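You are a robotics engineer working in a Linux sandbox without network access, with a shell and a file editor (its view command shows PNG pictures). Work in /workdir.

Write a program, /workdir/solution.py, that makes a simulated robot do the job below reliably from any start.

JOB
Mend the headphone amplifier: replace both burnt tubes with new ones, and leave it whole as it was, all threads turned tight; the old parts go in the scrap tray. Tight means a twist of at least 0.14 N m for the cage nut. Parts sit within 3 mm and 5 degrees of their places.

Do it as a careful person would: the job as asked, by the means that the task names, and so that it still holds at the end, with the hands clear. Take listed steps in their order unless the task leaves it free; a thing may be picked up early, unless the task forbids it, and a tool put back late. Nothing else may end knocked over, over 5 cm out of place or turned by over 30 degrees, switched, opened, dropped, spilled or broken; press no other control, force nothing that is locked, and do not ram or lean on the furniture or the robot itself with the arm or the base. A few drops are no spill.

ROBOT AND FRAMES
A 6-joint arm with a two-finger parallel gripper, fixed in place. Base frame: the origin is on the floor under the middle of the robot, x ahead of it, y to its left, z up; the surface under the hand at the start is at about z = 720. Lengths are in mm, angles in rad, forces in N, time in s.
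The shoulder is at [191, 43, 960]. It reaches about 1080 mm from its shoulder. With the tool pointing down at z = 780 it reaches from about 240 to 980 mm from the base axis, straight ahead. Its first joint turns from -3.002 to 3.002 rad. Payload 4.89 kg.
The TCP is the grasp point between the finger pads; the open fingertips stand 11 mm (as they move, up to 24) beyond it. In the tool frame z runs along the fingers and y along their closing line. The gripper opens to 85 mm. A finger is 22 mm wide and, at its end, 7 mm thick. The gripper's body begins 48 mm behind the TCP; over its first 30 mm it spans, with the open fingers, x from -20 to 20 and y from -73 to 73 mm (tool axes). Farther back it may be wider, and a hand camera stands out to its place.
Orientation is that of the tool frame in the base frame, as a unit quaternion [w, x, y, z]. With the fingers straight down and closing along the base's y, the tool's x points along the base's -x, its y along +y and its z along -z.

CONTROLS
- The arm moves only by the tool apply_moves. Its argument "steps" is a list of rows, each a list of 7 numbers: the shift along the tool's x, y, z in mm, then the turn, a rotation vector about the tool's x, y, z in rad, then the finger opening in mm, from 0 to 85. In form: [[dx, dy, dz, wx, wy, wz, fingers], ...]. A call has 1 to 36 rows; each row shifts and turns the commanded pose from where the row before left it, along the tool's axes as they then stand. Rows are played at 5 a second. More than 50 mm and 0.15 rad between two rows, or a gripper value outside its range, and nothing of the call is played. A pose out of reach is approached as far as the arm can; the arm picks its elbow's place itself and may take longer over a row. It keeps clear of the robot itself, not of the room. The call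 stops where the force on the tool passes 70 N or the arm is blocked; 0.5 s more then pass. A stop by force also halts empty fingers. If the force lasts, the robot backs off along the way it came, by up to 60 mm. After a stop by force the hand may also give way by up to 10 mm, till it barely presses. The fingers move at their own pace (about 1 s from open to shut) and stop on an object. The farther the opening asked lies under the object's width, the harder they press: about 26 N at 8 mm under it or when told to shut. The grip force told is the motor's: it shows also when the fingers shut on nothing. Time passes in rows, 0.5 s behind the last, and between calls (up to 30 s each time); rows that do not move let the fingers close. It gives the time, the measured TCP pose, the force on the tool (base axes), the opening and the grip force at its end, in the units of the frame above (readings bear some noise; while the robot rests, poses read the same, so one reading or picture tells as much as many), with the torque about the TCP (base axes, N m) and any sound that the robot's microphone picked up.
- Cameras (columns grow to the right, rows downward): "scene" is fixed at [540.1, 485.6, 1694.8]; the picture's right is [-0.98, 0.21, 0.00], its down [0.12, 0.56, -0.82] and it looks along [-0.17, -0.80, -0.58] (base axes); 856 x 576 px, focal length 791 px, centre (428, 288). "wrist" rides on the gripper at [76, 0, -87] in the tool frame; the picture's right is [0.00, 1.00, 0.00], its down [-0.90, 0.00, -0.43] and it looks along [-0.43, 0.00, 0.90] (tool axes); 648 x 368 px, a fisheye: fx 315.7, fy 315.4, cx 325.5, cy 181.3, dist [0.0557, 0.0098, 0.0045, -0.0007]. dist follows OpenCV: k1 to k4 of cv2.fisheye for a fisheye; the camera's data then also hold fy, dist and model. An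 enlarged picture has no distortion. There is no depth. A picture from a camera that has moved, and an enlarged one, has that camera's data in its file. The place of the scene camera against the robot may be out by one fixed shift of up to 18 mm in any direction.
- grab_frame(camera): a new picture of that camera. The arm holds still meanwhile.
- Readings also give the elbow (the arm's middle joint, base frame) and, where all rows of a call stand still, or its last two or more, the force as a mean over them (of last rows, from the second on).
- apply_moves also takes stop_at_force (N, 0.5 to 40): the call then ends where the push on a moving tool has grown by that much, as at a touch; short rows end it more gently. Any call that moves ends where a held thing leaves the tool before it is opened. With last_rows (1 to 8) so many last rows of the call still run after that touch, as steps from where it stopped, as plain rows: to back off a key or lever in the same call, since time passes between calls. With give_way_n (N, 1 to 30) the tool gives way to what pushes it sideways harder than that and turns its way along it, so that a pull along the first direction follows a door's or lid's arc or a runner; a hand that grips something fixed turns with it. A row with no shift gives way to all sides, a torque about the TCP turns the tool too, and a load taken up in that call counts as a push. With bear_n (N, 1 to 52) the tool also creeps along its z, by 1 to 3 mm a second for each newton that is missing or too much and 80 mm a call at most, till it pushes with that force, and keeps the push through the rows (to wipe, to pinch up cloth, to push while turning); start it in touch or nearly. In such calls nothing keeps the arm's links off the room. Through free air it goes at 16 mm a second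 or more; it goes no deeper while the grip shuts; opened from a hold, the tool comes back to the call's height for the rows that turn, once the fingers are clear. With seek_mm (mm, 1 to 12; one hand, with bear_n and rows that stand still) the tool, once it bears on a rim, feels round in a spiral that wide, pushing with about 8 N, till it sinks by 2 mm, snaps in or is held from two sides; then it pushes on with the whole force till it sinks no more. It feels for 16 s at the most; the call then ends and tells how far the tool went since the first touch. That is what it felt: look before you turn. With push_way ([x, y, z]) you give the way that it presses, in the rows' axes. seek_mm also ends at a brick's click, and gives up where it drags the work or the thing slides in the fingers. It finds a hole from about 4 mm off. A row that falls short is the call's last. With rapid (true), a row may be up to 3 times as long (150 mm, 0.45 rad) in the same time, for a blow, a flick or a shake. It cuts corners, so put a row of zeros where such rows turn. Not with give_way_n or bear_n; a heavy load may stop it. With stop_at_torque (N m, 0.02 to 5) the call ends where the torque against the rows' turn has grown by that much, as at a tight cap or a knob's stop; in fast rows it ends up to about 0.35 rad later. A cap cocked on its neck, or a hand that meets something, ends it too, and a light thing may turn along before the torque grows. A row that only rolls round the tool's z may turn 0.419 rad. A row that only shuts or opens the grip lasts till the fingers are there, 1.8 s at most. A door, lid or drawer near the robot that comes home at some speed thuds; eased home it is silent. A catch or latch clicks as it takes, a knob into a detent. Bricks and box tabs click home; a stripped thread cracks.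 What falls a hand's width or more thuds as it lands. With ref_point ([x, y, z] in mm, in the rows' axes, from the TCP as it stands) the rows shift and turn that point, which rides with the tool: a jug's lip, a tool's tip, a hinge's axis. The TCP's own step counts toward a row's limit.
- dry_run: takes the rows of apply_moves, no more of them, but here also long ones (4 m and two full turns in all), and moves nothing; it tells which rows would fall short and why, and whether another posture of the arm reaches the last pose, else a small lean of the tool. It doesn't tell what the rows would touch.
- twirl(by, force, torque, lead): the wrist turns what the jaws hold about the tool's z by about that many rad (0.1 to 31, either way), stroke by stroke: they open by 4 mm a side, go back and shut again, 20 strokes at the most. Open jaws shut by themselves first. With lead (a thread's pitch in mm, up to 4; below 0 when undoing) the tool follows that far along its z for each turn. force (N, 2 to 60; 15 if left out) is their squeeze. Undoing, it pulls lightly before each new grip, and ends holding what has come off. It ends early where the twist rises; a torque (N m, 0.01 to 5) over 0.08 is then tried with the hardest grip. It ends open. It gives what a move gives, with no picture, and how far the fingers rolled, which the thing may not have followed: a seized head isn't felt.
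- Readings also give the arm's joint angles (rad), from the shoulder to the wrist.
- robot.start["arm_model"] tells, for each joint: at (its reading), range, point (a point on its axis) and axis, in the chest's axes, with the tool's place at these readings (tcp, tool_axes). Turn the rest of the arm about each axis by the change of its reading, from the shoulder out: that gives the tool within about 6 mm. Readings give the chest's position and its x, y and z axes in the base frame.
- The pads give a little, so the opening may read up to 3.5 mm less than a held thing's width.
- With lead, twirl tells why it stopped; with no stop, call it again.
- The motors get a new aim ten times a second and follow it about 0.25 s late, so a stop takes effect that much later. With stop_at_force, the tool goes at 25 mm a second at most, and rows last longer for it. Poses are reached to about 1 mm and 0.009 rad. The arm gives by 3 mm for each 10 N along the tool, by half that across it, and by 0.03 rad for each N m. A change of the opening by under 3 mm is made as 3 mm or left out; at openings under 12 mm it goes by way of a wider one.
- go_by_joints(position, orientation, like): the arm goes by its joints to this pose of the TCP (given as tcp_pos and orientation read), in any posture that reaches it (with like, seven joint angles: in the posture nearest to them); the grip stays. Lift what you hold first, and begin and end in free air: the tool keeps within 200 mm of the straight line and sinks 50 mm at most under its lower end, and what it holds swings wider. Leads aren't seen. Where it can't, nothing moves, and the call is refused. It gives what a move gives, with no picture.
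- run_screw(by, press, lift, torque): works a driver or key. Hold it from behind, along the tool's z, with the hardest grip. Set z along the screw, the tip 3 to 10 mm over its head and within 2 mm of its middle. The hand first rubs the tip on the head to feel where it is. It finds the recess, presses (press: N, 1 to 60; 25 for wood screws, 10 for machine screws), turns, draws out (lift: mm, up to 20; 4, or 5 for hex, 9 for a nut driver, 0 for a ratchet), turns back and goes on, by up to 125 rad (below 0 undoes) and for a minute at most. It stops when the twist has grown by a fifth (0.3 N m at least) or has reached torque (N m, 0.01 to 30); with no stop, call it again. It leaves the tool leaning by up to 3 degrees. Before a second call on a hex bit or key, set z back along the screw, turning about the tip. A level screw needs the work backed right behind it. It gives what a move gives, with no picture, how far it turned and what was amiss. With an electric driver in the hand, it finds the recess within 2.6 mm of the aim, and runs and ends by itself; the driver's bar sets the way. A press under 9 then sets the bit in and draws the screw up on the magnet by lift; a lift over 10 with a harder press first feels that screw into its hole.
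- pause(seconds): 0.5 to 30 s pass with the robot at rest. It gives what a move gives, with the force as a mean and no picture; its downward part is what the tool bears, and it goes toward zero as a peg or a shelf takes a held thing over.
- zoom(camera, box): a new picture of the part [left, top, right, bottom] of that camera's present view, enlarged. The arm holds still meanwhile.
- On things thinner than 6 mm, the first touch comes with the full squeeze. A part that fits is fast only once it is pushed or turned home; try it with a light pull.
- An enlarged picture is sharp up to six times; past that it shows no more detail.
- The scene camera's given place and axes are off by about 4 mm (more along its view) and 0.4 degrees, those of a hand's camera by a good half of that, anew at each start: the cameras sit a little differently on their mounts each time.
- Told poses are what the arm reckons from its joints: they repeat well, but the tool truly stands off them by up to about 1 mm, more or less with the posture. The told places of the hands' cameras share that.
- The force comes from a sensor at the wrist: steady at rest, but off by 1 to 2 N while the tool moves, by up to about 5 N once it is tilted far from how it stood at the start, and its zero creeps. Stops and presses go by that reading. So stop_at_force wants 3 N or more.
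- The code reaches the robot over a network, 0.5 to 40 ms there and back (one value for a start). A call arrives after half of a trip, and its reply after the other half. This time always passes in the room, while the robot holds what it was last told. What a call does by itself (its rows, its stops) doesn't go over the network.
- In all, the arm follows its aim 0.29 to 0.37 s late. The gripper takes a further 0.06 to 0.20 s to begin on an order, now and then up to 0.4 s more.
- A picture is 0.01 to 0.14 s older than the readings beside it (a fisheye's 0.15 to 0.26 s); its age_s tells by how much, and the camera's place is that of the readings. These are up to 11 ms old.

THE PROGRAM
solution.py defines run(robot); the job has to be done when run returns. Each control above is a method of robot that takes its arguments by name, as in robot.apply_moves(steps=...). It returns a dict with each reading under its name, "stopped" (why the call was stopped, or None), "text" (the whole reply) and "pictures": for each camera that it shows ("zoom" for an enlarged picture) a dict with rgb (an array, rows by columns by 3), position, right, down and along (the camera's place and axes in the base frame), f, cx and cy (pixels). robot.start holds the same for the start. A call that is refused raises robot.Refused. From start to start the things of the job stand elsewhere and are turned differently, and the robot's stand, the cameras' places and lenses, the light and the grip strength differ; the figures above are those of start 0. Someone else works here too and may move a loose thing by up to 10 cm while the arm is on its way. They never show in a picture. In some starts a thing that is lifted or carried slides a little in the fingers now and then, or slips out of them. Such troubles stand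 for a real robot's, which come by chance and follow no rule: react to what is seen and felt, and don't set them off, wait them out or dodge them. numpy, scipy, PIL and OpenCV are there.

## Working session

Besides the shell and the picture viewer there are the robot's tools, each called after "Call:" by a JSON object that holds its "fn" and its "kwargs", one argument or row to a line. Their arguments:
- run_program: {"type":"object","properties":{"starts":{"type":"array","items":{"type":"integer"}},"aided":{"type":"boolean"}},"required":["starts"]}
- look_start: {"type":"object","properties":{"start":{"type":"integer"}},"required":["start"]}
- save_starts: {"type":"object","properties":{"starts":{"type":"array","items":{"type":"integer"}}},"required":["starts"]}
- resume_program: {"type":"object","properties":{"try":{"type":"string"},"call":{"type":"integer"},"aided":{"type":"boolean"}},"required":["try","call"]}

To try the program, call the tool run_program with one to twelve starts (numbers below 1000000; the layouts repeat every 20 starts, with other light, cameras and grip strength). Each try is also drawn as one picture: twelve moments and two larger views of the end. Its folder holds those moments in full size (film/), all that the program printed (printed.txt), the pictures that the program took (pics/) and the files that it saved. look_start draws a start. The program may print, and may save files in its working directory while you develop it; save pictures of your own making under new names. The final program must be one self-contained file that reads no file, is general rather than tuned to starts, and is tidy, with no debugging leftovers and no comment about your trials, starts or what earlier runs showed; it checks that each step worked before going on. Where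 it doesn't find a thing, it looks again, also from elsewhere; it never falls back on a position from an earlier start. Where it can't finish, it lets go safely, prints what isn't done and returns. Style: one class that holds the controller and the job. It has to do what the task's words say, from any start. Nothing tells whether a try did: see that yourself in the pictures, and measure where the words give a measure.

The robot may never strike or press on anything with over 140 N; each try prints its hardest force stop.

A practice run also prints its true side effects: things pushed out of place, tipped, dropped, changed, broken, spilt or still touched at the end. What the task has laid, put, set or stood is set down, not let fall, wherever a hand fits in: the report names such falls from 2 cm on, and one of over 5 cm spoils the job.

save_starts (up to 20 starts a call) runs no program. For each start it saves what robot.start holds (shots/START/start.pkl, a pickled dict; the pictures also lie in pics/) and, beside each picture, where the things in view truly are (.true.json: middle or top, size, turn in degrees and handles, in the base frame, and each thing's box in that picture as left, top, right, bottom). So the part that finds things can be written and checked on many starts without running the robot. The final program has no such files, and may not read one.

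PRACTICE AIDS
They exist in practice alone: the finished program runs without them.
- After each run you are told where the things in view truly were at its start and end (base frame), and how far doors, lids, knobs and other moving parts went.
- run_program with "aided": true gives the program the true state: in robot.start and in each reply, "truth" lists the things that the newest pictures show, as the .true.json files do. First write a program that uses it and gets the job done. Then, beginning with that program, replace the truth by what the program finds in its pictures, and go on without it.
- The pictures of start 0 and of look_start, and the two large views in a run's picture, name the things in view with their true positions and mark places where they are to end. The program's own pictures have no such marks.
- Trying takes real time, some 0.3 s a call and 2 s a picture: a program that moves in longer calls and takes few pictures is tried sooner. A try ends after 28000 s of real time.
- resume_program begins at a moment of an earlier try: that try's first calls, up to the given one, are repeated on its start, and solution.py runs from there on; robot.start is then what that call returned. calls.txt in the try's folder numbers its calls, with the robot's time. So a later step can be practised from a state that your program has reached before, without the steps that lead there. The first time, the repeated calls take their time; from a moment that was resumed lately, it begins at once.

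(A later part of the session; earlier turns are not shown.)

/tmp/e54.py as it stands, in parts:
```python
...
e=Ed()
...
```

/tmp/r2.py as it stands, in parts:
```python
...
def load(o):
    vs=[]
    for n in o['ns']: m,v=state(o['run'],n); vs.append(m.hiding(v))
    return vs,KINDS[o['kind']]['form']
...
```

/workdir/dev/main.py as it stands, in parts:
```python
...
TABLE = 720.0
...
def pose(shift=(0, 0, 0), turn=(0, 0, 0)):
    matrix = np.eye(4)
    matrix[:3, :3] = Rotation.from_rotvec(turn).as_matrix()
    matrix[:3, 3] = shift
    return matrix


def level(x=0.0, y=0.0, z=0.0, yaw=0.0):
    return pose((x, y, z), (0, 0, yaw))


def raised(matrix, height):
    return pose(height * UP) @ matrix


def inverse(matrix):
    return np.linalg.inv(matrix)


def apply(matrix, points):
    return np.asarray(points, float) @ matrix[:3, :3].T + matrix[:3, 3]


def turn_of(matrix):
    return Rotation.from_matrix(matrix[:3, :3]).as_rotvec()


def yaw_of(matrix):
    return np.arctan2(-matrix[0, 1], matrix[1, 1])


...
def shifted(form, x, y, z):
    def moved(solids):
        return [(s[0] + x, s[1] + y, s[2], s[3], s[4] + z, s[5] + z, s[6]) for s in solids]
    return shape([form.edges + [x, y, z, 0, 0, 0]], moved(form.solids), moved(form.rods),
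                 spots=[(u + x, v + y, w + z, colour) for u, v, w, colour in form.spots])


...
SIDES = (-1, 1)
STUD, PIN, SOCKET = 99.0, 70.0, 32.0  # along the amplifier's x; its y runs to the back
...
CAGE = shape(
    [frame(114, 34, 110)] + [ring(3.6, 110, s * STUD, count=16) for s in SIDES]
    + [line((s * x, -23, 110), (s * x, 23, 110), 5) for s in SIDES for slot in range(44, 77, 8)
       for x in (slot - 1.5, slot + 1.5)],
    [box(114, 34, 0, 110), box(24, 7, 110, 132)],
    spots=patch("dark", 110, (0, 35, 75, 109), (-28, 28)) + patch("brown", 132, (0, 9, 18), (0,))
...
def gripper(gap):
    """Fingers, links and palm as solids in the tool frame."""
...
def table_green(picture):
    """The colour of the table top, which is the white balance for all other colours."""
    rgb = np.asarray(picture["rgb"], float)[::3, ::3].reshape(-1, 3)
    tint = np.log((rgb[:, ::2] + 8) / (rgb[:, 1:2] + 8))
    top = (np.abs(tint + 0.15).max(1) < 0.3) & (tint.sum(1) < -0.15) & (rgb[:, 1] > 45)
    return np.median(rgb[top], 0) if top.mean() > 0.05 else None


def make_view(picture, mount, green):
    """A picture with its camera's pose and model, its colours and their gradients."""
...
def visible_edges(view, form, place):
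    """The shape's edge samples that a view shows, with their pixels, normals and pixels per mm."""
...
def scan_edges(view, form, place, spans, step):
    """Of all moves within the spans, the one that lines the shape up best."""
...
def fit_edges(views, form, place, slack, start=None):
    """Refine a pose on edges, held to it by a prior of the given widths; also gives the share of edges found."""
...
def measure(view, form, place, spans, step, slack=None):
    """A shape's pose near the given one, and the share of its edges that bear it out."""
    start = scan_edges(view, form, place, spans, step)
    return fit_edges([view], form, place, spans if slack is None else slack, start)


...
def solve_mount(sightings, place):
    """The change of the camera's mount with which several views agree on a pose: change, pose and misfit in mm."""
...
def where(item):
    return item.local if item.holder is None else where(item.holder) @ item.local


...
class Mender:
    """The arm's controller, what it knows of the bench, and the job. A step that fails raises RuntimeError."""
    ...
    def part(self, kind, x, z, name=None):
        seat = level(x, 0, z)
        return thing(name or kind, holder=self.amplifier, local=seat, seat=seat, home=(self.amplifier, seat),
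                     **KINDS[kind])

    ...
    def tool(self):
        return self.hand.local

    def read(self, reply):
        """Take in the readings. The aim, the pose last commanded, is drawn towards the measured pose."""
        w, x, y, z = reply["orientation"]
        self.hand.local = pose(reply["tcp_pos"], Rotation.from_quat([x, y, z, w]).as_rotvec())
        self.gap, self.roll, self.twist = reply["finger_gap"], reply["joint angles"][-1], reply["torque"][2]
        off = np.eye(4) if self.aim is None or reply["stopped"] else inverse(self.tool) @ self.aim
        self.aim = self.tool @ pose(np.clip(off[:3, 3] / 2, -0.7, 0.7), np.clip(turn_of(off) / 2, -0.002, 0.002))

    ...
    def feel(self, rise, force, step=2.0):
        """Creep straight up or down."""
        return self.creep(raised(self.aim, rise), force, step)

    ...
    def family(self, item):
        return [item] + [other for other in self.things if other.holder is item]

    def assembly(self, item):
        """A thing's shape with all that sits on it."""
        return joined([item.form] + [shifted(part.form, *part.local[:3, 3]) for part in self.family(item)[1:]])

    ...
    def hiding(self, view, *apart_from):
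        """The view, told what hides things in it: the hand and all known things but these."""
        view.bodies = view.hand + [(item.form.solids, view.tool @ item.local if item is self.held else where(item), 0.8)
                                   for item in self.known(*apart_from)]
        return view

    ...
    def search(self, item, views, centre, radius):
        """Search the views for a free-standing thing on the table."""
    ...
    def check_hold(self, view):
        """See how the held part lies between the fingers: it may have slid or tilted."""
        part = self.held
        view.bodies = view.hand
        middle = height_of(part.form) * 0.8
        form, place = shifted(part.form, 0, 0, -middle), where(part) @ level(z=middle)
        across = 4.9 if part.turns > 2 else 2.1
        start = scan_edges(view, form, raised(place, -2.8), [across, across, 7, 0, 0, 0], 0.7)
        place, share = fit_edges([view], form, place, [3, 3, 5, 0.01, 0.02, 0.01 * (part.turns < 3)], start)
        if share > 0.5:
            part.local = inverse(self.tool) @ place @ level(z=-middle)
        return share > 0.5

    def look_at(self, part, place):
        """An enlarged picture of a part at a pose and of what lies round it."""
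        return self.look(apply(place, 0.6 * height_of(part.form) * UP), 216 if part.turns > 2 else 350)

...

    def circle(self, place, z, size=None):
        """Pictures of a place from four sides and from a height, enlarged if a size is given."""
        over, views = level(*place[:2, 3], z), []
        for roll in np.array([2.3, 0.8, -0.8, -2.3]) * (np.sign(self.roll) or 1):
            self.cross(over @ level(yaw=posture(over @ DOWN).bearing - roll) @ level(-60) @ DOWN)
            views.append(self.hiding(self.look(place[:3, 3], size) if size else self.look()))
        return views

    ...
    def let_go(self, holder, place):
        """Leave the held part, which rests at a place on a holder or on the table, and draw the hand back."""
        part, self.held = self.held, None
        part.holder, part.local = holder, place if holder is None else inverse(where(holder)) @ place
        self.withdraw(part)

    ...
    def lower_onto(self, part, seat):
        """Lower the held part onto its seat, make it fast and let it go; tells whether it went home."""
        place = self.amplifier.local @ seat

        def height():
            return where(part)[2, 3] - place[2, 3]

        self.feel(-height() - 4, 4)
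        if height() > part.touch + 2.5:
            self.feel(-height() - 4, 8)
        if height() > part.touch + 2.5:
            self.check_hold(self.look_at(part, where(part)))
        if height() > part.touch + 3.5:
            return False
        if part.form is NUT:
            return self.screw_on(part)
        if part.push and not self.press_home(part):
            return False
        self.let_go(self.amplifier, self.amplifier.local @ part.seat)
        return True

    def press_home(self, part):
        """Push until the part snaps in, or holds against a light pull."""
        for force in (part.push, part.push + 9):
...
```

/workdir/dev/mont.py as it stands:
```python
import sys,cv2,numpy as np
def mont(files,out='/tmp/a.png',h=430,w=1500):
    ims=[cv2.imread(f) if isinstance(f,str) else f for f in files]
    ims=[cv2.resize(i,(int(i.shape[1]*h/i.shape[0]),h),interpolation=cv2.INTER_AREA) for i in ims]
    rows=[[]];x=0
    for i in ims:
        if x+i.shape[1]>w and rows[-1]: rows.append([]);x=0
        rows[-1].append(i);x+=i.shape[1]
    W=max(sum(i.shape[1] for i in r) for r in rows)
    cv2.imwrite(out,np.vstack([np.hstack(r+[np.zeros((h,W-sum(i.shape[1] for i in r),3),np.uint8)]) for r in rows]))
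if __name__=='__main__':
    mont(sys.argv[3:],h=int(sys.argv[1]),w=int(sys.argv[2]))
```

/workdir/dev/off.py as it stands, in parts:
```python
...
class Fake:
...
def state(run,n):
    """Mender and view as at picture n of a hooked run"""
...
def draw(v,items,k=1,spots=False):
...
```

View /tmp/a.png

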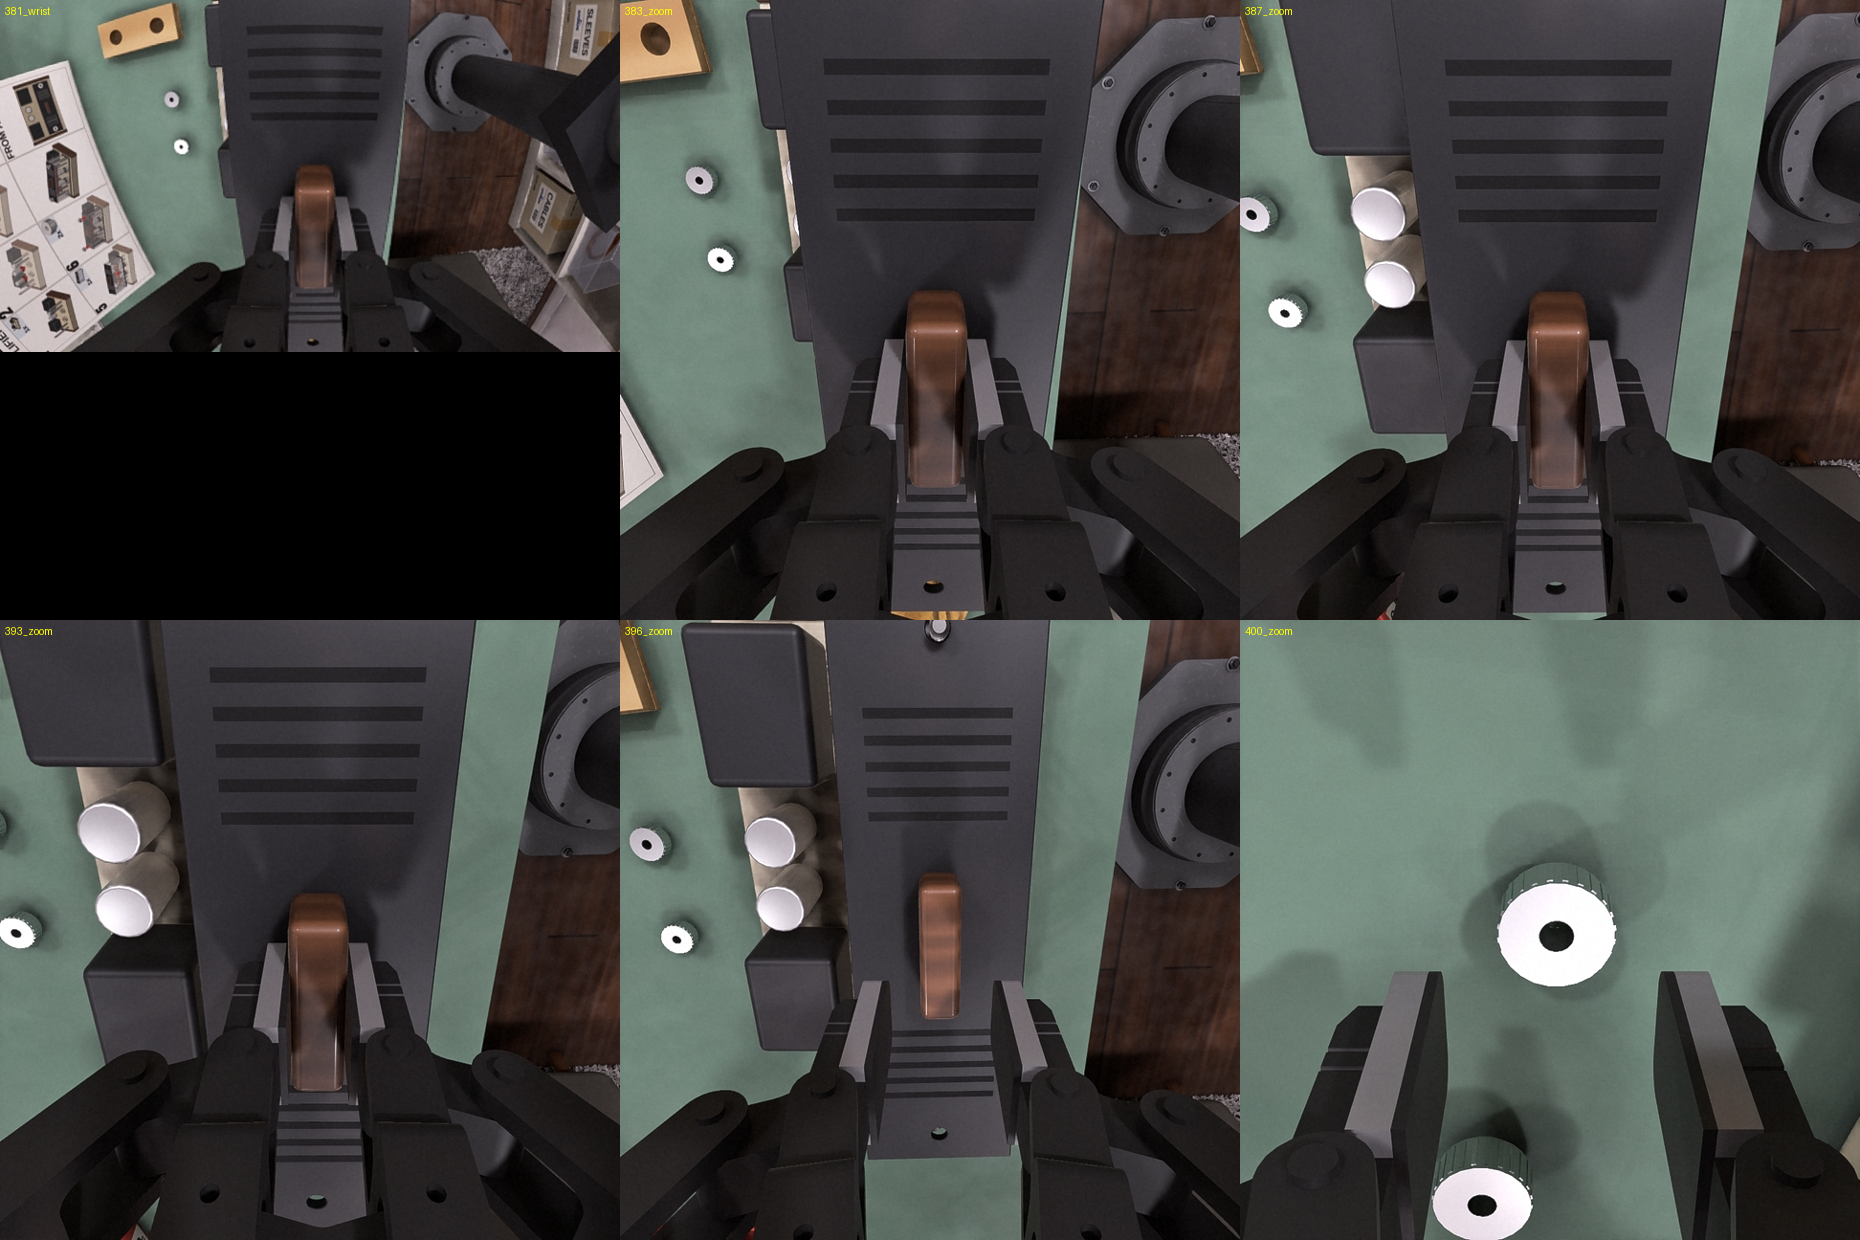

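```bash
cd /workdir
for r in runs/034_start*; do echo "== $r"; awk '/> lower_onto cage \(/{f=1} f{print} /> inspect cage|< lower_onto/{if(f){f=0}}' $r/log.txt | cut -c1-170 | head -14; done 2>/dev/null | head -120
```

```text
== runs/034_start208
 356  653.6  > lower_onto cage (0.0 -0.0 47.0 y0.0 t0.0)
 357  657.1   . 14 {'stop_at_force': 4} [612.0, -102.6, 902.4] F [0.2, -0.7, -2.8] Tz 0.01 g 14.0 j7 -2.04 in row 14: the force on the tool changed by as much as was aske
 357  657.1   > withdraw cage
 358  658.3    . 1  [612.0, -102.7, 902.5] F [0.1, -0.6, -0.5] Tz 0.01 g 27.6 j7 -2.04  
 359  659.9    . 5  [612.2, -102.7, 957.0] F [0.2, -0.4, -0.4] Tz -0.02 g 27.6 j7 -2.04  
 359  659.9     T tube retainer [612.0, -104.0, 848.0] -87.0 0 [844.0, 852.0]
 359  659.9     T tube cage [614.0, -104.0, 833.0] -87.0 2 [766.0, 901.0]
 359  659.9  < lower_onto True
== runs/034_start277
 337  612.0  > lower_onto cage (-0.0 0.0 47.0 y-0.0 t0.0)
 338  614.4   . 15 {'stop_at_force': 4} [373.1, 514.0, 913.2] F [-0.2, 0.5, -3.7] Tz -0.05 g 14.1 j7 1.429 in row 10: the force on the tool changed by as much as was aske
 339  616.8   . 8 {'stop_at_force': 8} [373.1, 514.0, 903.3] F [-0.5, 0.0, -3.2] Tz -0.04 g 14.1 j7 1.428 in row 8: the force on the tool changed by as much as was asked;
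 339  616.8   > withdraw cage
 340  618.0    . 1  [373.1, 514.0, 903.3] F [-0.5, 0.3, -0.7] Tz 0.0 g 28.5 j7 1.428  
 341  619.6    . 5  [373.0, 514.1, 956.7] F [0.3, 0.2, -1.1] Tz -0.01 g 28.5 j7 1.428  
 341  619.6     T tube cage [374.0, 515.0, 833.0] -36.0 2 [766.0, 901.0]
 341  619.6  < lower_onto True
== runs/034_start288
 336  623.9  > lower_onto cage (0.0 -0.0 47.0 y-0.0 t0.0)
 337  627.5   . 15 {'stop_at_force': 4} [613.1, -103.7, 903.0] F [0.4, -0.5, -2.3] Tz 0.01 g 14.0 j7 -2.044 in row 15: the force on the tool changed by as much as was ask
 337  627.5   > withdraw cage
 338  628.7    . 1  [613.1, -103.7, 903.1] F [0.4, 0.1, 0.3] Tz 0.01 g 27.6 j7 -2.044  
 339  630.4    . 5  [613.1, -103.3, 957.0] F [1.1, -0.7, -0.6] Tz -0.01 g 27.6 j7 -2.044  
 339  630.4     T tube cage [615.0, -103.0, 833.0] -87.0 2 [766.0, 901.0]
 339  630.4  < lower_onto True
== runs/034_start291
 336  598.1  > lower_onto cage (0.0 0.0 47.0 y-0.0 t0.0)
 337  601.7   . 15 {'stop_at_force': 4} [803.7, -71.9, 902.9] F [0.3, 0.5, -1.4] Tz 0.02 g 14.1 j7 1.916 in row 15: the force on the tool changed by as much as was asked;
 337  601.7   > withdraw cage
 338  602.9    . 1  [803.7, -71.8, 903.0] F [-0.2, 0.1, 0.9] Tz 0.01 g 28.4 j7 1.916  
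 339  604.5    . 5  [803.2, -71.5, 956.8] F [-0.2, 0.0, -0.3] Tz 0.01 g 28.4 j7 1.916  
 339  604.5     T tube cage [804.0, -74.0, 833.0] -126.0 2 [766.0, 901.0]
 339  604.5  < lower_onto True
== runs/034_start296
 355  629.7  > lower_onto cage (0.0 0.0 47.0 y-0.0 t0.0)
 356  633.3   . 14 {'stop_at_force': 4} [748.9, 14.6, 902.9] F [-1.3, 0.3, -2.2] Tz 0.01 g 14.0 j7 -1.093 in row 14: the force on the tool changed by as much as was asked
 356  633.3   > withdraw cage
 357  634.5    . 1  [749.0, 14.6, 902.9] F [-0.8, -0.1, 0.2] Tz 0.01 g 28.5 j7 -1.093  
 358  636.1    . 5  [748.5, 14.6, 956.8] F [-0.4, -0.2, -0.5] Tz -0.01 g 28.5 j7 -1.093  
 358  636.1     T tube retainer [749.0, 16.0, 848.0] -127.0 0 [844.0, 852.0]
 358  636.1     T tube cage [751.0, 14.0, 833.0] -127.0 2 [766.0, 901.0]
 358  636.1  < lower_onto True
== runs/034_start304
 339  625.9  > lower_onto cage (0.0 -0.0 47.0 y0.0 t0.0)
 340  629.3   . 14 {'stop_at_force': 4} [307.5, 432.1, 902.8] F [-0.2, 0.5, -1.8] Tz 0.01 g 14.0 j7 1.621 in row 14: the force on the tool changed by as much as was asked
 340  629.3   > withdraw cage
 341  630.6    . 1  [307.5, 432.0, 902.8] F [0.0, 0.5, 0.6] Tz 0.01 g 28.4 j7 1.621  
 342  632.3    . 5  [307.7, 431.6, 957.3] F [-0.2, -0.5, -0.2] Tz -0.03 g 28.4 j7 1.627  
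 342  632.3     T tube cage [309.0, 433.0, 833.0] -49.0 2 [766.0, 901.0]
 342  632.3  < lower_onto True
== runs/034_start338
 344  613.2  > lower_onto cage (0.0 -0.0 47.0 y-0.0 t0.0)
 345  616.8   . 15 {'stop_at_force': 4} [552.8, -344.0, 903.1] F [0.2, 0.3, -2.3] Tz 0.02 g 14.1 j7 -0.562 in row 15: the force on the tool changed by as much as was aske
 345  616.8   > withdraw cage
 346  618.1    . 1  [552.8, -344.0, 903.2] F [0.1, 0.1, 0.5] Tz 0.03 g 28.4 j7 -0.562  
 347  619.7    . 5  [552.8, -343.7, 957.0] F [0.3, -0.1, 0.1] Tz 0.01 g 28.4 j7 -0.562  
 347  619.7     T tube retainer [551.0, -342.0, 848.0] 165.0 0 [844.0, 852.0]
 347  619.7     T tube cage [551.0, -345.0, 833.0] 164.0 2 [766.0, 901.0]
 347  619.7  < lower_onto True
== runs/034_start351
 350  628.9  > lower_onto cage (0.0 0.0 47.0 y0.0 t0.0)
 351  632.5   . 15 {'stop_at_force': 4} [803.1, -72.8, 904.1] F [0.0, -0.1, -1.8] Tz 0.01 g 13.9 j7 -1.223 in row 15: the force on the tool changed by as much as was aske
 351  632.5   > withdraw cage
 352  633.7    . 1  [803.1, -72.8, 904.1] F [-0.3, -0.2, -0.2] Tz 0.03 g 27.6 j7 -1.223  
 353  635.4    . 5  [802.9, -72.8, 956.9] F [0.2, -0.3, -0.3] Tz 0.02 g 27.6 j7 -1.223  
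 353  635.4     T tube cage [804.0, -74.0, 833.0] -126.0 2 [766.0, 901.0]
 353  635.4  < lower_onto True
== runs/034_start356
 379  701.9  > lower_onto cage (0.0 0.0 47.0 y0.0 t0.0)
 380  705.5   . 14 {'stop_at_force': 4} [749.3, 17.0, 905.3] F [-0.2, -0.4, -2.3] Tz 0.04 g 14.0 j7 -1.094 in row 14: the force on the tool changed by as much as was aske
 380  705.5   > withdraw cage
 381  706.5    . 1  [749.3, 17.0, 905.3] F [-0.3, -0.7, 0.3] Tz 0.02 g 28.4 j7 -1.093  
 382  708.2    . 5  [749.4, 17.0, 956.4] F [0.0, -0.4, -0.5] Tz 0.01 g 28.4 j7 -1.093  
 382  708.2     T tube retainer [749.0, 16.0, 848.0] -128.0 0 [844.0, 852.0]
 382  708.2     T tube cage [750.0, 16.0, 833.0] -127.0 2 [766.0, 901.0]
 382  708.2  < lower_onto True
== runs/034_start64
 343  624.6  > lower_onto cage (0.0 0.0 47.0 y-0.0 t0.0)
 344  628.2   . 15 {'stop_at_force': 4} [309.0, 430.3, 902.9] F [0.3, 0.3, -1.9] Tz 0.0 g 14.0 j7 -1.515 in row 15: the force on the tool changed by as much as was asked;
 344  628.2   > withdraw cage
 345  629.5    . 1  [309.0, 430.3, 903.0] F [-0.2, 0.6, 0.0] Tz 0.01 g 28.4 j7 -1.515  
 346  631.2    . 5  [308.3, 430.3, 956.8] F [-0.3, 0.0, -0.6] Tz -0.01 g 28.4 j7 -1.515  
 346  631.2     T tube retainer [309.0, 431.0, 848.0] -49.0 0 [844.0, 852.0]
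 346  631.2     T tube cage [310.0, 432.0, 833.0] -49.0 2 [766.0, 901.0]
 346  631.2  < lower_onto True
== runs/034_start73
 363  672.6  > lower_onto cage (0.0 0.0 47.0 y-0.0 t0.0)
 364  676.2   . 14 {'stop_at_force': 4} [452.4, -375.0, 902.7] F [0.1, -0.2, -3.1] Tz 0.02 g 14.0 j7 -1.229 in row 14: the force on the tool changed by as much as was ask
 364  676.2   > withdraw cage
 365  677.4    . 1  [452.4, -375.1, 902.7] F [0.2, -0.2, -0.6] Tz 0.02 g 27.6 j7 -1.229  
 366  679.1    . 5  [452.3, -375.1, 957.4] F [0.4, 0.4, -1.8] Tz -0.05 g 27.6 j7 -1.229  
 366  679.1     T tube retainer [451.0, -375.0, 848.0] -167.0 0 [844.0, 852.0]
 366  679.1     T tube cage [452.0, -377.0, 833.0] -168.0 2 [766.0, 901.0]
 366  679.1  < lower_onto True
== runs/034_start75
 338  628.6  > lower_onto cage (0.0 0.0 47.0 y0.0 t0.0)
 339  632.2   . 14 {'stop_at_force': 4} [438.1, 525.8, 903.0] F [-0.8, -0.1, -1.7] Tz 0.0 g 14.1 j7 -2.011 in row 14: the force on the tool changed by as much as was aske
 339  632.2   > withdraw cage
 340  633.8    . 1  [438.0, 525.6, 902.9] F [-0.2, -0.2, 1.0] Tz 0.01 g 28.5 j7 -2.018  
 341  635.5    . 5  [437.8, 525.6, 956.7] F [-0.4, -0.3, 0.5] Tz -0.01 g 28.5 j7 -2.016  
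 341  635.5     T tube retainer [439.0, 526.0, 848.0] -22.0 0 [844.0, 852.0]
 341  635.5     T tube cage [440.0, 528.0, 833.0] -23.0 2 [766.0, 901.0]
 341  635.5  < lower_onto True
```

```bash
cd /workdir && ls runs | sed 's/_.*//' | sort | uniq -c | tr '\n' ' '; echo; for r in runs/0{17,18,19,20,22,23,24,26,27,28,29,30,31,32,33,34}_start*; do [ -f $r/log.txt ] && awk -v r=$r '/> lower_onto (cage|retainer) \(/{f=1;n=$5;c=0} f&&/check_hold cage|check_hold retainer/{c=1} /< lower_onto/{if(f){ if(c||$NF=="False") print r,n,$1,"looked="c,$NF; f=0}}' $r/log.txt; done 2>/dev/null | head -60
```

```text
      1 002       1 003       1 004       1 005       6 006       4 007      10 008       4 009      12 010      12 011       1 012       1 013      12 014       7 015       4 016      12 017       6 018       6 019       6 020      12 021      12 022       6 023       4 024      12 025      12 034      12 035      12 036 
```

```bash
cd /workdir && cat > /tmp/c1.py <<'E'
import sys,json,re,os
sys.path.insert(0,'/workdir/dev')
from off import *
def pic(run,name):
    d=json.load(open(f'/workdir/runs/{run}/pics/{name}.json')); d['rgb']=cv2.imread(f'/workdir/runs/{run}/pics/{name}.png')[:,:,::-1]; return d
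def setup(run,amp):
    m=Mender(Fake()); m.amplifier.local=amp
    names=sorted(f[:-4] for f in os.listdir(f'/workdir/runs/{run}/pics') if f.endswith('.png'))
    w0=pic(run,'000_wrist'); m.green=table_green(pic(run,[n for n in names if 'wrist' in n][1]))
    return m,names
def view(m,run,name,gap):
    d=pic(run,name); v0=make_view(d,np.eye(4),m.green); T=v0.camera@inverse(m.lens.camera)
    v=make_view(d,m.mount,m.green); v.rgb=d['rgb']; m.hand.local=m.aim=T; m.gap=gap; v.tool=T; v.hand=[(gripper(gap),T,.8)]; return v
def P(p): return '%s r %s'%(p[:3,3].round(1),np.degrees(turn_of(p)).round(2))
if __name__=='__main__':
    run='036_start412'; m,names=setup(run,level(430,358,720,np.radians(-47)))
    for n in ('014_zoom','381_wrist','383_zoom','387_zoom','393_zoom','396_zoom'):
        d=pic(run,n); print(n,d['position'],d['along'],d['f'],d['cx'],d['cy'], P(view(m,run,n,14).tool))
E
python3 /tmp/c1.py; grep -n "def make_view" -A3 dev/main.py | head
```

```text
014_zoom [371.8, 303.8, 1129.7] [0.3148, 0.291, -0.9035] 498.6 323.3 349.2 [ 425.9  355.8 1043. ] r [  66.18 -167.33    0.27]
381_wrist [481.7, 302.5, 1126.9] [-0.292, 0.3103, -0.9047] 315.7 325.5 181.3 [ 429.5  356.1 1040. ] r [165.05 -71.39   0.36]
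383_zoom [481.7, 302.5, 1126.8] [-0.2921, 0.3103, -0.9047] 483.3 324.8 316.5 [ 429.5  356.1 1039.9] r [165.05 -71.38   0.35]
387_zoom [484.1, 302.2, 1025.3] [-0.2921, 0.3106, -0.9045] 483.6 326.7 317.7 [431.9 355.8 938.5] r [165.07 -71.38   0.34]
393_zoom [484.3, 301.6, 994.1] [-0.3061, 0.3098, -0.9002] 478.8 327.1 300.0 [430.6 354.9 908. ] r [165.27 -70.52  -0.75]
396_zoom [483.2, 303.2, 1044.2] [-0.2996, 0.3008, -0.9054] 481.5 331.4 337.8 [430.1 355.7 957.2] r [164.94 -70.39   0.2 ]
363:def make_view(picture, mount, green):
364-    """A picture with its camera's pose and model, its colours and their gradients."""
365-    told = np.eye(4)
366-    axes = np.array([picture["right"], picture["down"], picture["along"]], float).T
```

```bash
cd /workdir && cat > /tmp/c2.py <<'E'
import sys; sys.path.insert(0,'/tmp')
from c1 import *
def calib(m,run,names):
    form,s=m.assembly(m.amplifier),[]
    for n in [n for n in names if 'zoom' in n][:3]:
        v=m.hiding(view(m,run,n,85),*m.family(m.amplifier))
        place,share=measure(v,form,m.amplifier.local,[10,10,4,0,0,0.03],1.6,[10,10,4,0.01,0.01,0.03])
        s.append((v,visible_edges(v,form,place)))
    ch,place,mis=solve_mount(s,m.amplifier.local); m.mount=m.mount@ch; m.amplifier.local=level(*place[:2,3],TABLE,yaw_of(place)); return mis
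def lie(v,m):
    mid=110; form=shifted(CAGE,0,0,-mid); seat=m.amplifier.local@m.cage.seat@level(z=mid)
    v.bodies=v.hand
    t=time.time()
    start=scan_edges(v,form,raised(seat,2.5),[4,4,4,0,0.06,0.03],1.3)
    place,share=fit_edges([v],form,seat,[4,4,5,0.04,0.05,0.03],start)
    d=inverse(seat)@place
    return share,d,apply(d,[(-STUD,0,0),(STUD,0,0)])[:,2],place,form,time.time()-t
if __name__=='__main__':
    run='036_start412'; m,names=setup(run,level(430,358,720,np.radians(-47)))
    m.stand.local=m.tray.local=None
    print(calib(m,run,names),P(m.amplifier.local))
    ims=[]
    for n,g in (('393_zoom',14),('396_zoom',28)):
        v=view(m,run,n,g); share,d,ends,place,form,t=lie(v,m); print(n,'share %.2f'%share,P(d),'ends',ends,t); ims.append(draw(v,[(form,place)]))
        print(' level fit',measure(v,CAGE,m.amplifier.local@m.cage.seat,[4,4,0,0,0,.03],.8)[1])
    for n,g in (('409_wrist',20),('411_zoom',20)): ims.append(cv2.imread(f'runs/{run}/pics/{n}.png'))
    mont(ims,h=620,w=1800)
E
python3 /tmp/c2.py
```

```text
0.04656870136530426 [430.7 357.2 720. ] r [  0.     0.   -46.75]
393_zoom share 0.96 [ 0.4 -0.6  5.6] r [-0.17  3.44  0.55] ends [11.5  -0.39] 1.5404026508331299
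 level fit 0.4532814852572504
396_zoom share 0.94 [ 0.3 -0.3  5.4] r [1.03 3.15 0.71] ends [10.87  0.  ] 1.2871456146240234
 level fit 0.49624063679528735
```

View /tmp/a.png

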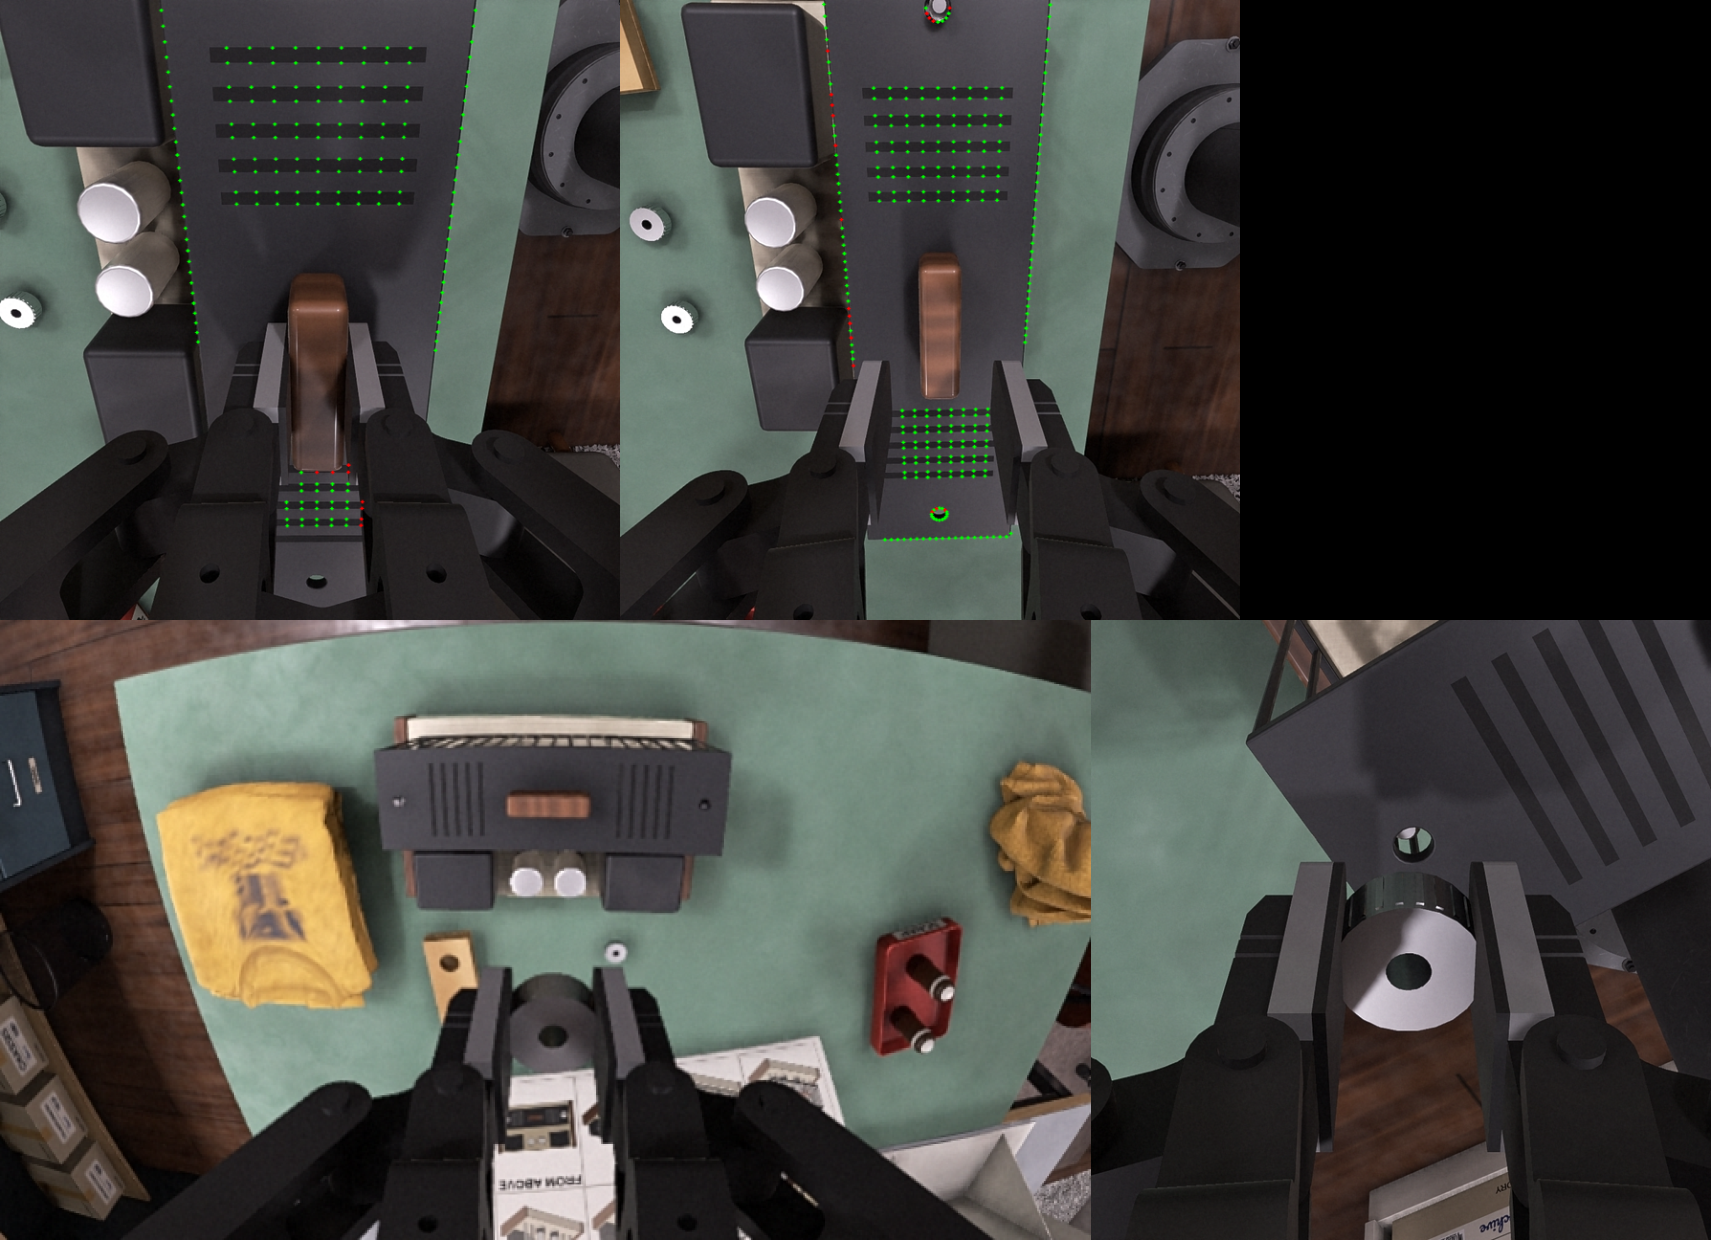

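```bash
cd /workdir && cat > /tmp/c3.py <<'E'
import sys; sys.path.insert(0,'/tmp')
from c2 import *
run='036_start412'; m,names=setup(run,level(430,358,720,np.radians(-47)))
m.stand.local=m.tray.local=None
calib(m,run,names); A=m.amplifier.local.copy()
for n in m.nuts+m.burnt: n.holder=None; n.local=None
for t in m.new: t.holder=m.amplifier; t.local=t.seat
for n in ('383_zoom','387_zoom'):
    v=view(m,run,n,14); v.bodies=v.hand
    form=shifted(CAGE,0,0,-110); g=A@level(z=v.tool[2,3]-720-26)
    st=scan_edges(v,form,g,[4,4,5,0,0.02,0.02],1.0); place,share=fit_edges([v],form,g,[4,4,5,.03,.03,.03],st)
    print(n,'cage',share,P(inverse(A)@place))
    m.cage.holder=m.hand; m.held=m.cage; m.cage.local=inverse(v.tool)@place@level(z=-110)
    m.hiding(v,*m.family(m.amplifier))
    for sl in ([1,1,0,0,0,.002],[3,3,0,0,0,.02]):
        pl,sh=measure(v,m.assembly(m.amplifier),A,[3,3,0,0,0,0],.8,sl); print('   amp',sh,P(inverse(A)@pl),len(visible_edges(v,m.assembly(m.amplifier),pl)[0]))
E
python3 /tmp/c3.py
cat > /tmp/c4.py <<'E'
import sys; sys.path.insert(0,'/tmp')
from c1 import *
from multiprocessing import Pool
def lie(v,part,m):
    mid=part.form.edges[0,2]; form=shifted(part.form,0,0,-mid); seat=m.amplifier.local@part.seat@level(z=mid)
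    half=part.form.solids[0][2]
    m.hiding(v,part); t=time.time()
    start=scan_edges(v,form,raised(seat,4),[2.6,2.6,6.5,0,11/half,0.012],1.3)
    place,share=fit_edges([v],form,seat,[4,4,5,0.04,0.05,0.03],start)
    d=inverse(seat)@place
    return 'share %.2f'%share,P(d),apply(d,[(-half,0,0),(half,0,0)])[:,2].round(1),'%.1fs'%(time.time()-t)
def one(r):
    L=open(r+'/log.txt').read().split('\n'); out=[]
    for name in ('cage','retainer'):
        for i,l in enumerate(L):
            if f'> lower_onto {name} (' in l:
                n=next((int(re.search(r'fit v(\d+)',k).group(1)) for k in L[i:i+40] if 'fit v' in k),None)
                if n is None: continue
                m,v=state(os.path.basename(r)+'/',n) if False else state2(r,n); part=getattr(m,name)
                out.append((os.path.basename(r),name,n,'held' if m.held else 'free',*lie(v,part,m)))
    return out
def state2(r,n):
    import off
    g=off.glob.glob; off.glob.glob=lambda p:[r]
    try: return state('x',n)
    finally: off.glob.glob=g
if __name__=='__main__':
    rs=[r for r in sorted(glob.glob('/workdir/runs/034_*')+glob.glob('/workdir/runs/022_*')) if os.path.exists(r+'/log.txt')]
    res=sum(Pool(4).map(one,rs),[])
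    for o in sorted(res,key=lambda o:o[1]): print(*o)
E
OMP_NUM_THREADS=1 python3 /tmp/c4.py
```

```text
383_zoom cage 0.9415651232420981 [ -0.8  -0.2 294.5] r [ 0.24 -0.15 -0.09]
   amp 0.5555555555555556 [0.7 1.3 0. ] r [-0.  0. -0.] 81
   amp 0.5740608373175535 [0.9 1.3 0. ] r [ 0.  0. -0.] 81
387_zoom cage 0.9306862744341512 [  1.1   1.3 193. ] r [ 0.13 -0.15 -0.02]
   amp 0.8451612903225807 [0.3 0.7 0. ] r [-0.   -0.    0.05] 155
   amp 0.7419354838709677 [0.7 0.5 0. ] r [-0.    0.    0.26] 155
022_start43 cage 354 free share 0.96 [0.3 0.4 0.4] r [2.39 0.44 0.13] [ 1.3 -0.4] 1.4s
022_start44 cage 372 free share 0.98 [-0.2  0.  -0.2] r [ 2.07 -0.14  0.18] [-0.5  0.1] 1.2s
022_start45 cage 342 free share 0.92 [ 0.5  0.6 -0.1] r [ 2.29 -0.3   0.25] [-0.7  0.5] 0.9s
022_start46 cage 337 free share 0.94 [-0.1  0.4  0.1] r [ 2.34  0.13 -0.04] [ 0.3 -0.2] 1.2s
022_start48 cage 453 free share 0.99 [-0.8  0.1  0.1] r [ 1.92 -0.08 -0.25] [-0.1  0.2] 1.4s
022_start49 cage 346 free share 0.93 [-0.2 -0.4 -0.1] r [ 1.96 -0.11  0.23] [-0.3  0.1] 1.3s
022_start50 cage 340 free share 0.93 [-0.1  0.1  0.5] r [ 2.2   0.01 -0.05] [0.5 0.4] 1.1s
022_start51 cage 342 free share 0.95 [-0.3  0.1 -0.1] r [ 2.41  0.   -0.03] [-0.1 -0.1] 1.2s
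022_start52 cage 344 free share 0.97 [-0.1  0.3  0.1] r [ 1.95 -0.15 -0.01] [-0.2  0.4] 1.2s
022_start57 cage 336 free share 0.88 [-0.1  0.7  0.1] r [2.05 0.35 0.11] [ 0.8 -0.6] 1.1s
022_start62 cage 389 free share 0.96 [-0.4  0.6  0.2] r [ 2.29  0.02 -0.05] [0.2 0.1] 1.1s
034_start208 cage 360 free share 0.95 [-0.   0.1 -0.2] r [ 2.25  0.24 -0.14] [ 0.3 -0.7] 1.1s
034_start277 cage 342 free share 0.96 [ 0.  -0.2  0.2] r [ 1.99 -0.2   0.24] [-0.2  0.6] 1.2s
034_start288 cage 340 free share 0.95 [-0.1  0.5  0.4] r [ 2.19  0.14 -0.05] [0.6 0.1] 1.0s
034_start291 cage 340 free share 0.96 [ 0.1 -0.1  0.1] r [ 1.78 -0.2   0.17] [-0.3  0.5] 1.1s
034_start296 cage 359 free share 0.97 [ 0.3  0.5 -0.2] r [ 2.23 -0.1  -0.1 ] [-0.4 -0. ] 1.1s
034_start304 cage 343 free share 0.96 [-0.7 -0.1 -0. ] r [2.05 0.01 0.22] [-0. -0.] 1.1s
034_start338 cage 348 free share 0.96 [-0.2  0.7  0.4] r [ 2.22  0.05 -0.11] [0.5 0.3] 1.2s
034_start351 cage 354 free share 0.97 [-0.2  0.   0.2] r [1.71 0.25 0.27] [ 0.6 -0.3] 0.8s
034_start356 cage 383 free share 0.97 [ 0.2 -0.3  0.1] r [2.2  0.27 0.21] [ 0.6 -0.4] 0.6s
034_start64 cage 347 free share 0.97 [ 0.2  0.1 -0. ] r [ 2.05  0.09 -0.01] [ 0.1 -0.2] 1.3s
034_start73 cage 367 free share 0.99 [ 0.1 -0.1  0. ] r [2.07 0.09 0.  ] [ 0.2 -0.1] 1.5s
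034_start75 cage 342 free share 0.98 [-0.1  0.4  0. ] r [ 1.92  0.18 -0.26] [ 0.4 -0.3] 0.6s
022_start43 retainer 292 held share 0.91 [ 0.  -0.5 -0.2] r [ 0.38  0.18 -0.15] [ 0.1 -0.5] 0.9s
022_start44 retainer 286 free share 0.99 [-0.1 -0.2 -0.1] r [0.2  0.01 0.  ] [-0.1 -0.2] 1.1s
022_start45 retainer 285 free share 0.96 [ 0.2 -0.5 -0.8] r [ 0.07 -0.38 -0.02] [-1.3 -0.2] 0.5s
022_start46 retainer 275 free share 0.97 [ 0.4 -0.4 -0.3] r [-0.08 -0.02  0.18] [-0.3 -0.3] 1.1s
022_start48 retainer 327 free share 0.99 [ 0.5  0.3 -0. ] r [-0.32  0.14  0.1 ] [ 0.2 -0.2] 1.1s
022_start49 retainer 288 free share 0.98 [-0.3 -0.3 -0. ] r [-0.08  0.14  0.07] [ 0.2 -0.2] 1.0s
022_start50 retainer 280 free share 0.97 [ 0.4  0.1 -0.3] r [0.06 0.09 0.14] [-0.1 -0.4] 1.0s
022_start51 retainer 280 free share 0.98 [-0.2  0.1 -0.2] r [-0.04  0.07  0.11] [-0.1 -0.3] 1.1s
022_start52 retainer 287 free share 0.99 [ 0.2  0.5 -0.2] r [-0.32 -0.01 -0.1 ] [-0.2 -0.2] 1.0s
022_start57 retainer 279 free share 0.93 [ 0.1  0.2 -0.7] r [-0.1  0.3  0.1] [-0.2 -1.1] 1.0s
022_start62 retainer 277 free share 0.99 [ 0.2  0.6 -0.1] r [-0.14 -0.06 -0.14] [-0.1  0. ] 1.0s
034_start208 retainer 279 free share 0.97 [ 0.6  0.3 -0.8] r [ 0.5   0.33 -0.22] [-0.3 -1.3] 0.9s
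034_start277 retainer 280 free share 0.97 [-0.9  0.1 -0.1] r [ 0.03 -0.17  0.14] [-0.4  0.1] 1.0s
034_start288 retainer 279 free share 0.97 [-0.3  0.5 -0.3] r [0.04 0.26 0.08] [ 0.  -0.7] 0.9s
034_start291 retainer 278 free share 0.95 [-0.6  0.1 -0.5] r [-0.4  -0.49 -0.17] [-1.2  0.2] 1.0s
034_start296 retainer 290 free share 0.98 [-0.1  0.5 -0.2] r [-0.17 -0.24 -0.04] [-0.6  0.1] 1.1s
034_start304 retainer 280 free share 0.97 [-0.5  0.  -0.4] r [-0.17  0.09  0.21] [-0.2 -0.5] 0.5s
034_start338 retainer 284 free share 0.98 [ 0.  -0.3 -0.1] r [0.05 0.05 0.16] [-0.1 -0.2] 1.5s
034_start351 retainer 288 free share 0.98 [ 0.5  0.4 -0.1] r [-0.26  0.18 -0.22] [ 0.2 -0.4] 0.5s
034_start356 retainer 323 free share 0.96 [ 0.3  0.2 -0.3] r [ 0.18  0.24 -0.19] [ 0.1 -0.6] 0.5s
034_start64 retainer 287 free share 0.97 [ 0.5  0.2 -0.6] r [-0.44  0.25 -0.24] [-0.3 -1. ] 0.6s
034_start73 retainer 284 free share 0.98 [ 0.   0.4 -0.1] r [-0.16  0.04  0.07] [-0.  -0.2] 1.2s
034_start75 retainer 284 free share 0.96 [ 0.7 -0.1 -0.2] r [ 0.17  0.07 -0.08] [-0.1 -0.3] 0.5s
```

```bash
cd /workdir && python3 - <<'E'
s=open('dev/main.py').read()
def rep(a,b):
    global s
    assert s.count(a)==1,a
    s=s.replace(a,b)
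rep("""        across = 4.9 if part.turns > 2 else 2.1
        start = scan_edges(view, form, raised(place, -2.8), [across, across, 7, 0, 0, 0], 0.7)
""","""        across, pitch = (4.9, 0) if part.turns > 2 else (2.1, 0.035)
        start = scan_edges(view, form, raised(place, -2.8), [across, across, 7, 0, pitch, 0], 0.7)
""")
rep("""    def circle(self, place, z, size=None):
""",'''    def tipped(self, part):
        """Tells whether an end of the cage or the retainer stands off its seat, and if so notes how it lies."""
        _, _, half, _, _, top, _ = part.form.solids[0]
        form, seat = shifted(part.form, 0, 0, -top), self.amplifier.local @ part.seat @ level(z=top)
        view = self.hiding(self.look_at(part, where(part)), part)
        start = scan_edges(view, form, raised(seat, 4), [2.6, 2.6, 6.5, 0, 11 / half, 0.012], 1.3)
        place, share = fit_edges([view], form, seat, [4, 4, 5, 0.04, 0.05, 0.03], start)
        if share < 0.6 or apply(inverse(seat) @ place, np.outer(SIDES, (half, 0, 0)))[:, 2].max() < 4:
            return False
        part.local = part.local @ inverse(where(part)) @ place @ level(z=-top)
        return True

    def circle(self, place, z, size=None):
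''')
rep("""            self.feel(-height() - 4, 8)
        if height() > part.touch + 2.5:
""","""            self.feel(-height() - 4, 8)
        if part.turns < 3 and self.tipped(part):
            return False
        if height() > part.touch + 2.5:
""")
rep("""        self.let_go(self.amplifier, self.amplifier.local @ part.seat)
        return True
""","""        self.let_go(self.amplifier, self.amplifier.local @ part.seat)
        if part.turns < 3 and self.tipped(part):
            raise RuntimeError(f"the {part.name} does not lie flat")
        return True
""")
open('dev/main.py','w').write(s)
E
diff dev/main_035.py dev/main.py | grep -c '^[<>]'
cat > /tmp/c5.py <<'E'
import sys; sys.path.insert(0,'/tmp')
from c4 import *
import main_035 as O
def one(r):
    L=open(r+'/log.txt').read().split('\n'); out=[]
    for i,l in enumerate(L):
        if re.search(r'> aim_at (cage|retainer)\s*$',l):
            n=next(int(re.search(r'fit v(\d+)',k).group(1)) for k in L[i:i+9] if 'fit v' in k)
            m,v=state2(r,n); p=m.held; l0=p.local.copy(); a=O.Mender.check_hold(m,v); old=p.local.copy(); p.local=l0
            t=time.time(); b=m.check_hold(v); t=time.time()-t
            top=level(z=p.form.solids[0][5]); d=inverse(old@top)@p.local@top
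            p.local=old@top@pose(turn=(0,0.04,0))@inverse(top); c=m.check_hold(v); e=inverse(old@top)@p.local@top
            out.append((p.name,a,b,c,np.abs(d[:3,3]).max(),np.degrees(np.abs(turn_of(d)).max()),np.abs(e[:3,3]).max(),np.degrees(np.abs(turn_of(e)).max()),t))
    return out
if __name__=='__main__':
    rs=[r for r in sorted(glob.glob('/workdir/runs/034_*')+glob.glob('/workdir/runs/022_*')) if os.path.exists(r+'/log.txt')]
    res=sum(Pool(4).map(one,rs),[])
    for nm in('cage','retainer'):
        a=np.array([o[1:] for o in res if o[0]==nm],float); print(nm,len(a),'mean',a.mean(0),'max',a.max(0))
E
OMP_NUM_THREADS=1 python3 /tmp/c5.py; cat dev/drops.py | head -40
```

```text
20
cage 46 mean [1.   1.   1.   0.   0.   0.02 0.05 1.2 ] max [1.   1.   1.   0.01 0.   0.06 0.22 1.6 ]
retainer 23 mean [1.   1.   1.   0.   0.   0.02 0.06 1.  ] max [1.   1.   1.   0.   0.01 0.04 0.12 1.46]

_D=SimpleNamespace(at=None,done=set(),rng=None,spin=0,P={('cage',1):.5,('retainer',1):1,('retainer',0):1,('cage',0):1})
_tu=Mender.take_up
def _tu2(self,part,place,lift):
    if _D.rng is None: _D.rng=np.random.default_rng(int(_time.time()*1000)%100000+int(abs(place[0,3])*10))
    on=int(part.holder is self.amplifier); key=(part.name,on); late=self.new[1].holder is self.amplifier
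    if key in _D.P and key not in _D.done and (on or late) and not part.lost:
        _D.done.add(key)
        if _D.rng.random()<_D.P[key]: _D.at=_S.t+(_D.rng.uniform(1.9,3.0) if key==('retainer',1) else _D.rng.uniform(1.5,2.5)); _D.spin=key!=('cage',1); _D.gap=self.gap
    return _tu(self,part,place,lift)
Mender.take_up=_tu2
_ga=_Spy.__getattr__
def _am(s,**k):
    f=_ga(s,'apply_moves'); rows=k['steps']
    if _D.at is not None and (_D.at-_S.t)/.2<len(rows)-1:
        n=max(0,int((_D.at-_S.t)/.2)); rows=[list(r) for r in rows[:n+3]]; _D.at=None
        w=_D.rng.uniform(-1,1,6)*[5,5,0,.04,.04,.05]*_D.spin*('stop_at_force' not in k)
        for r in rows[n:]: r[6]=_D.gap+20; r[:6]=np.r_[np.add(r[:3],w[:3]),np.clip(np.add(r[3:6],w[3:]),-.08,.08)].tolist()
        _log('DROPPING'); f(**{**k,'steps':rows}); r=dict(f(steps=[[0,0,-25,0,0,0,_D.gap+20],[0]*7])); r['stopped']='dropped'; r['finger_gap']=0.; return r
    return f(**k)
_Spy.apply_moves=_am
```

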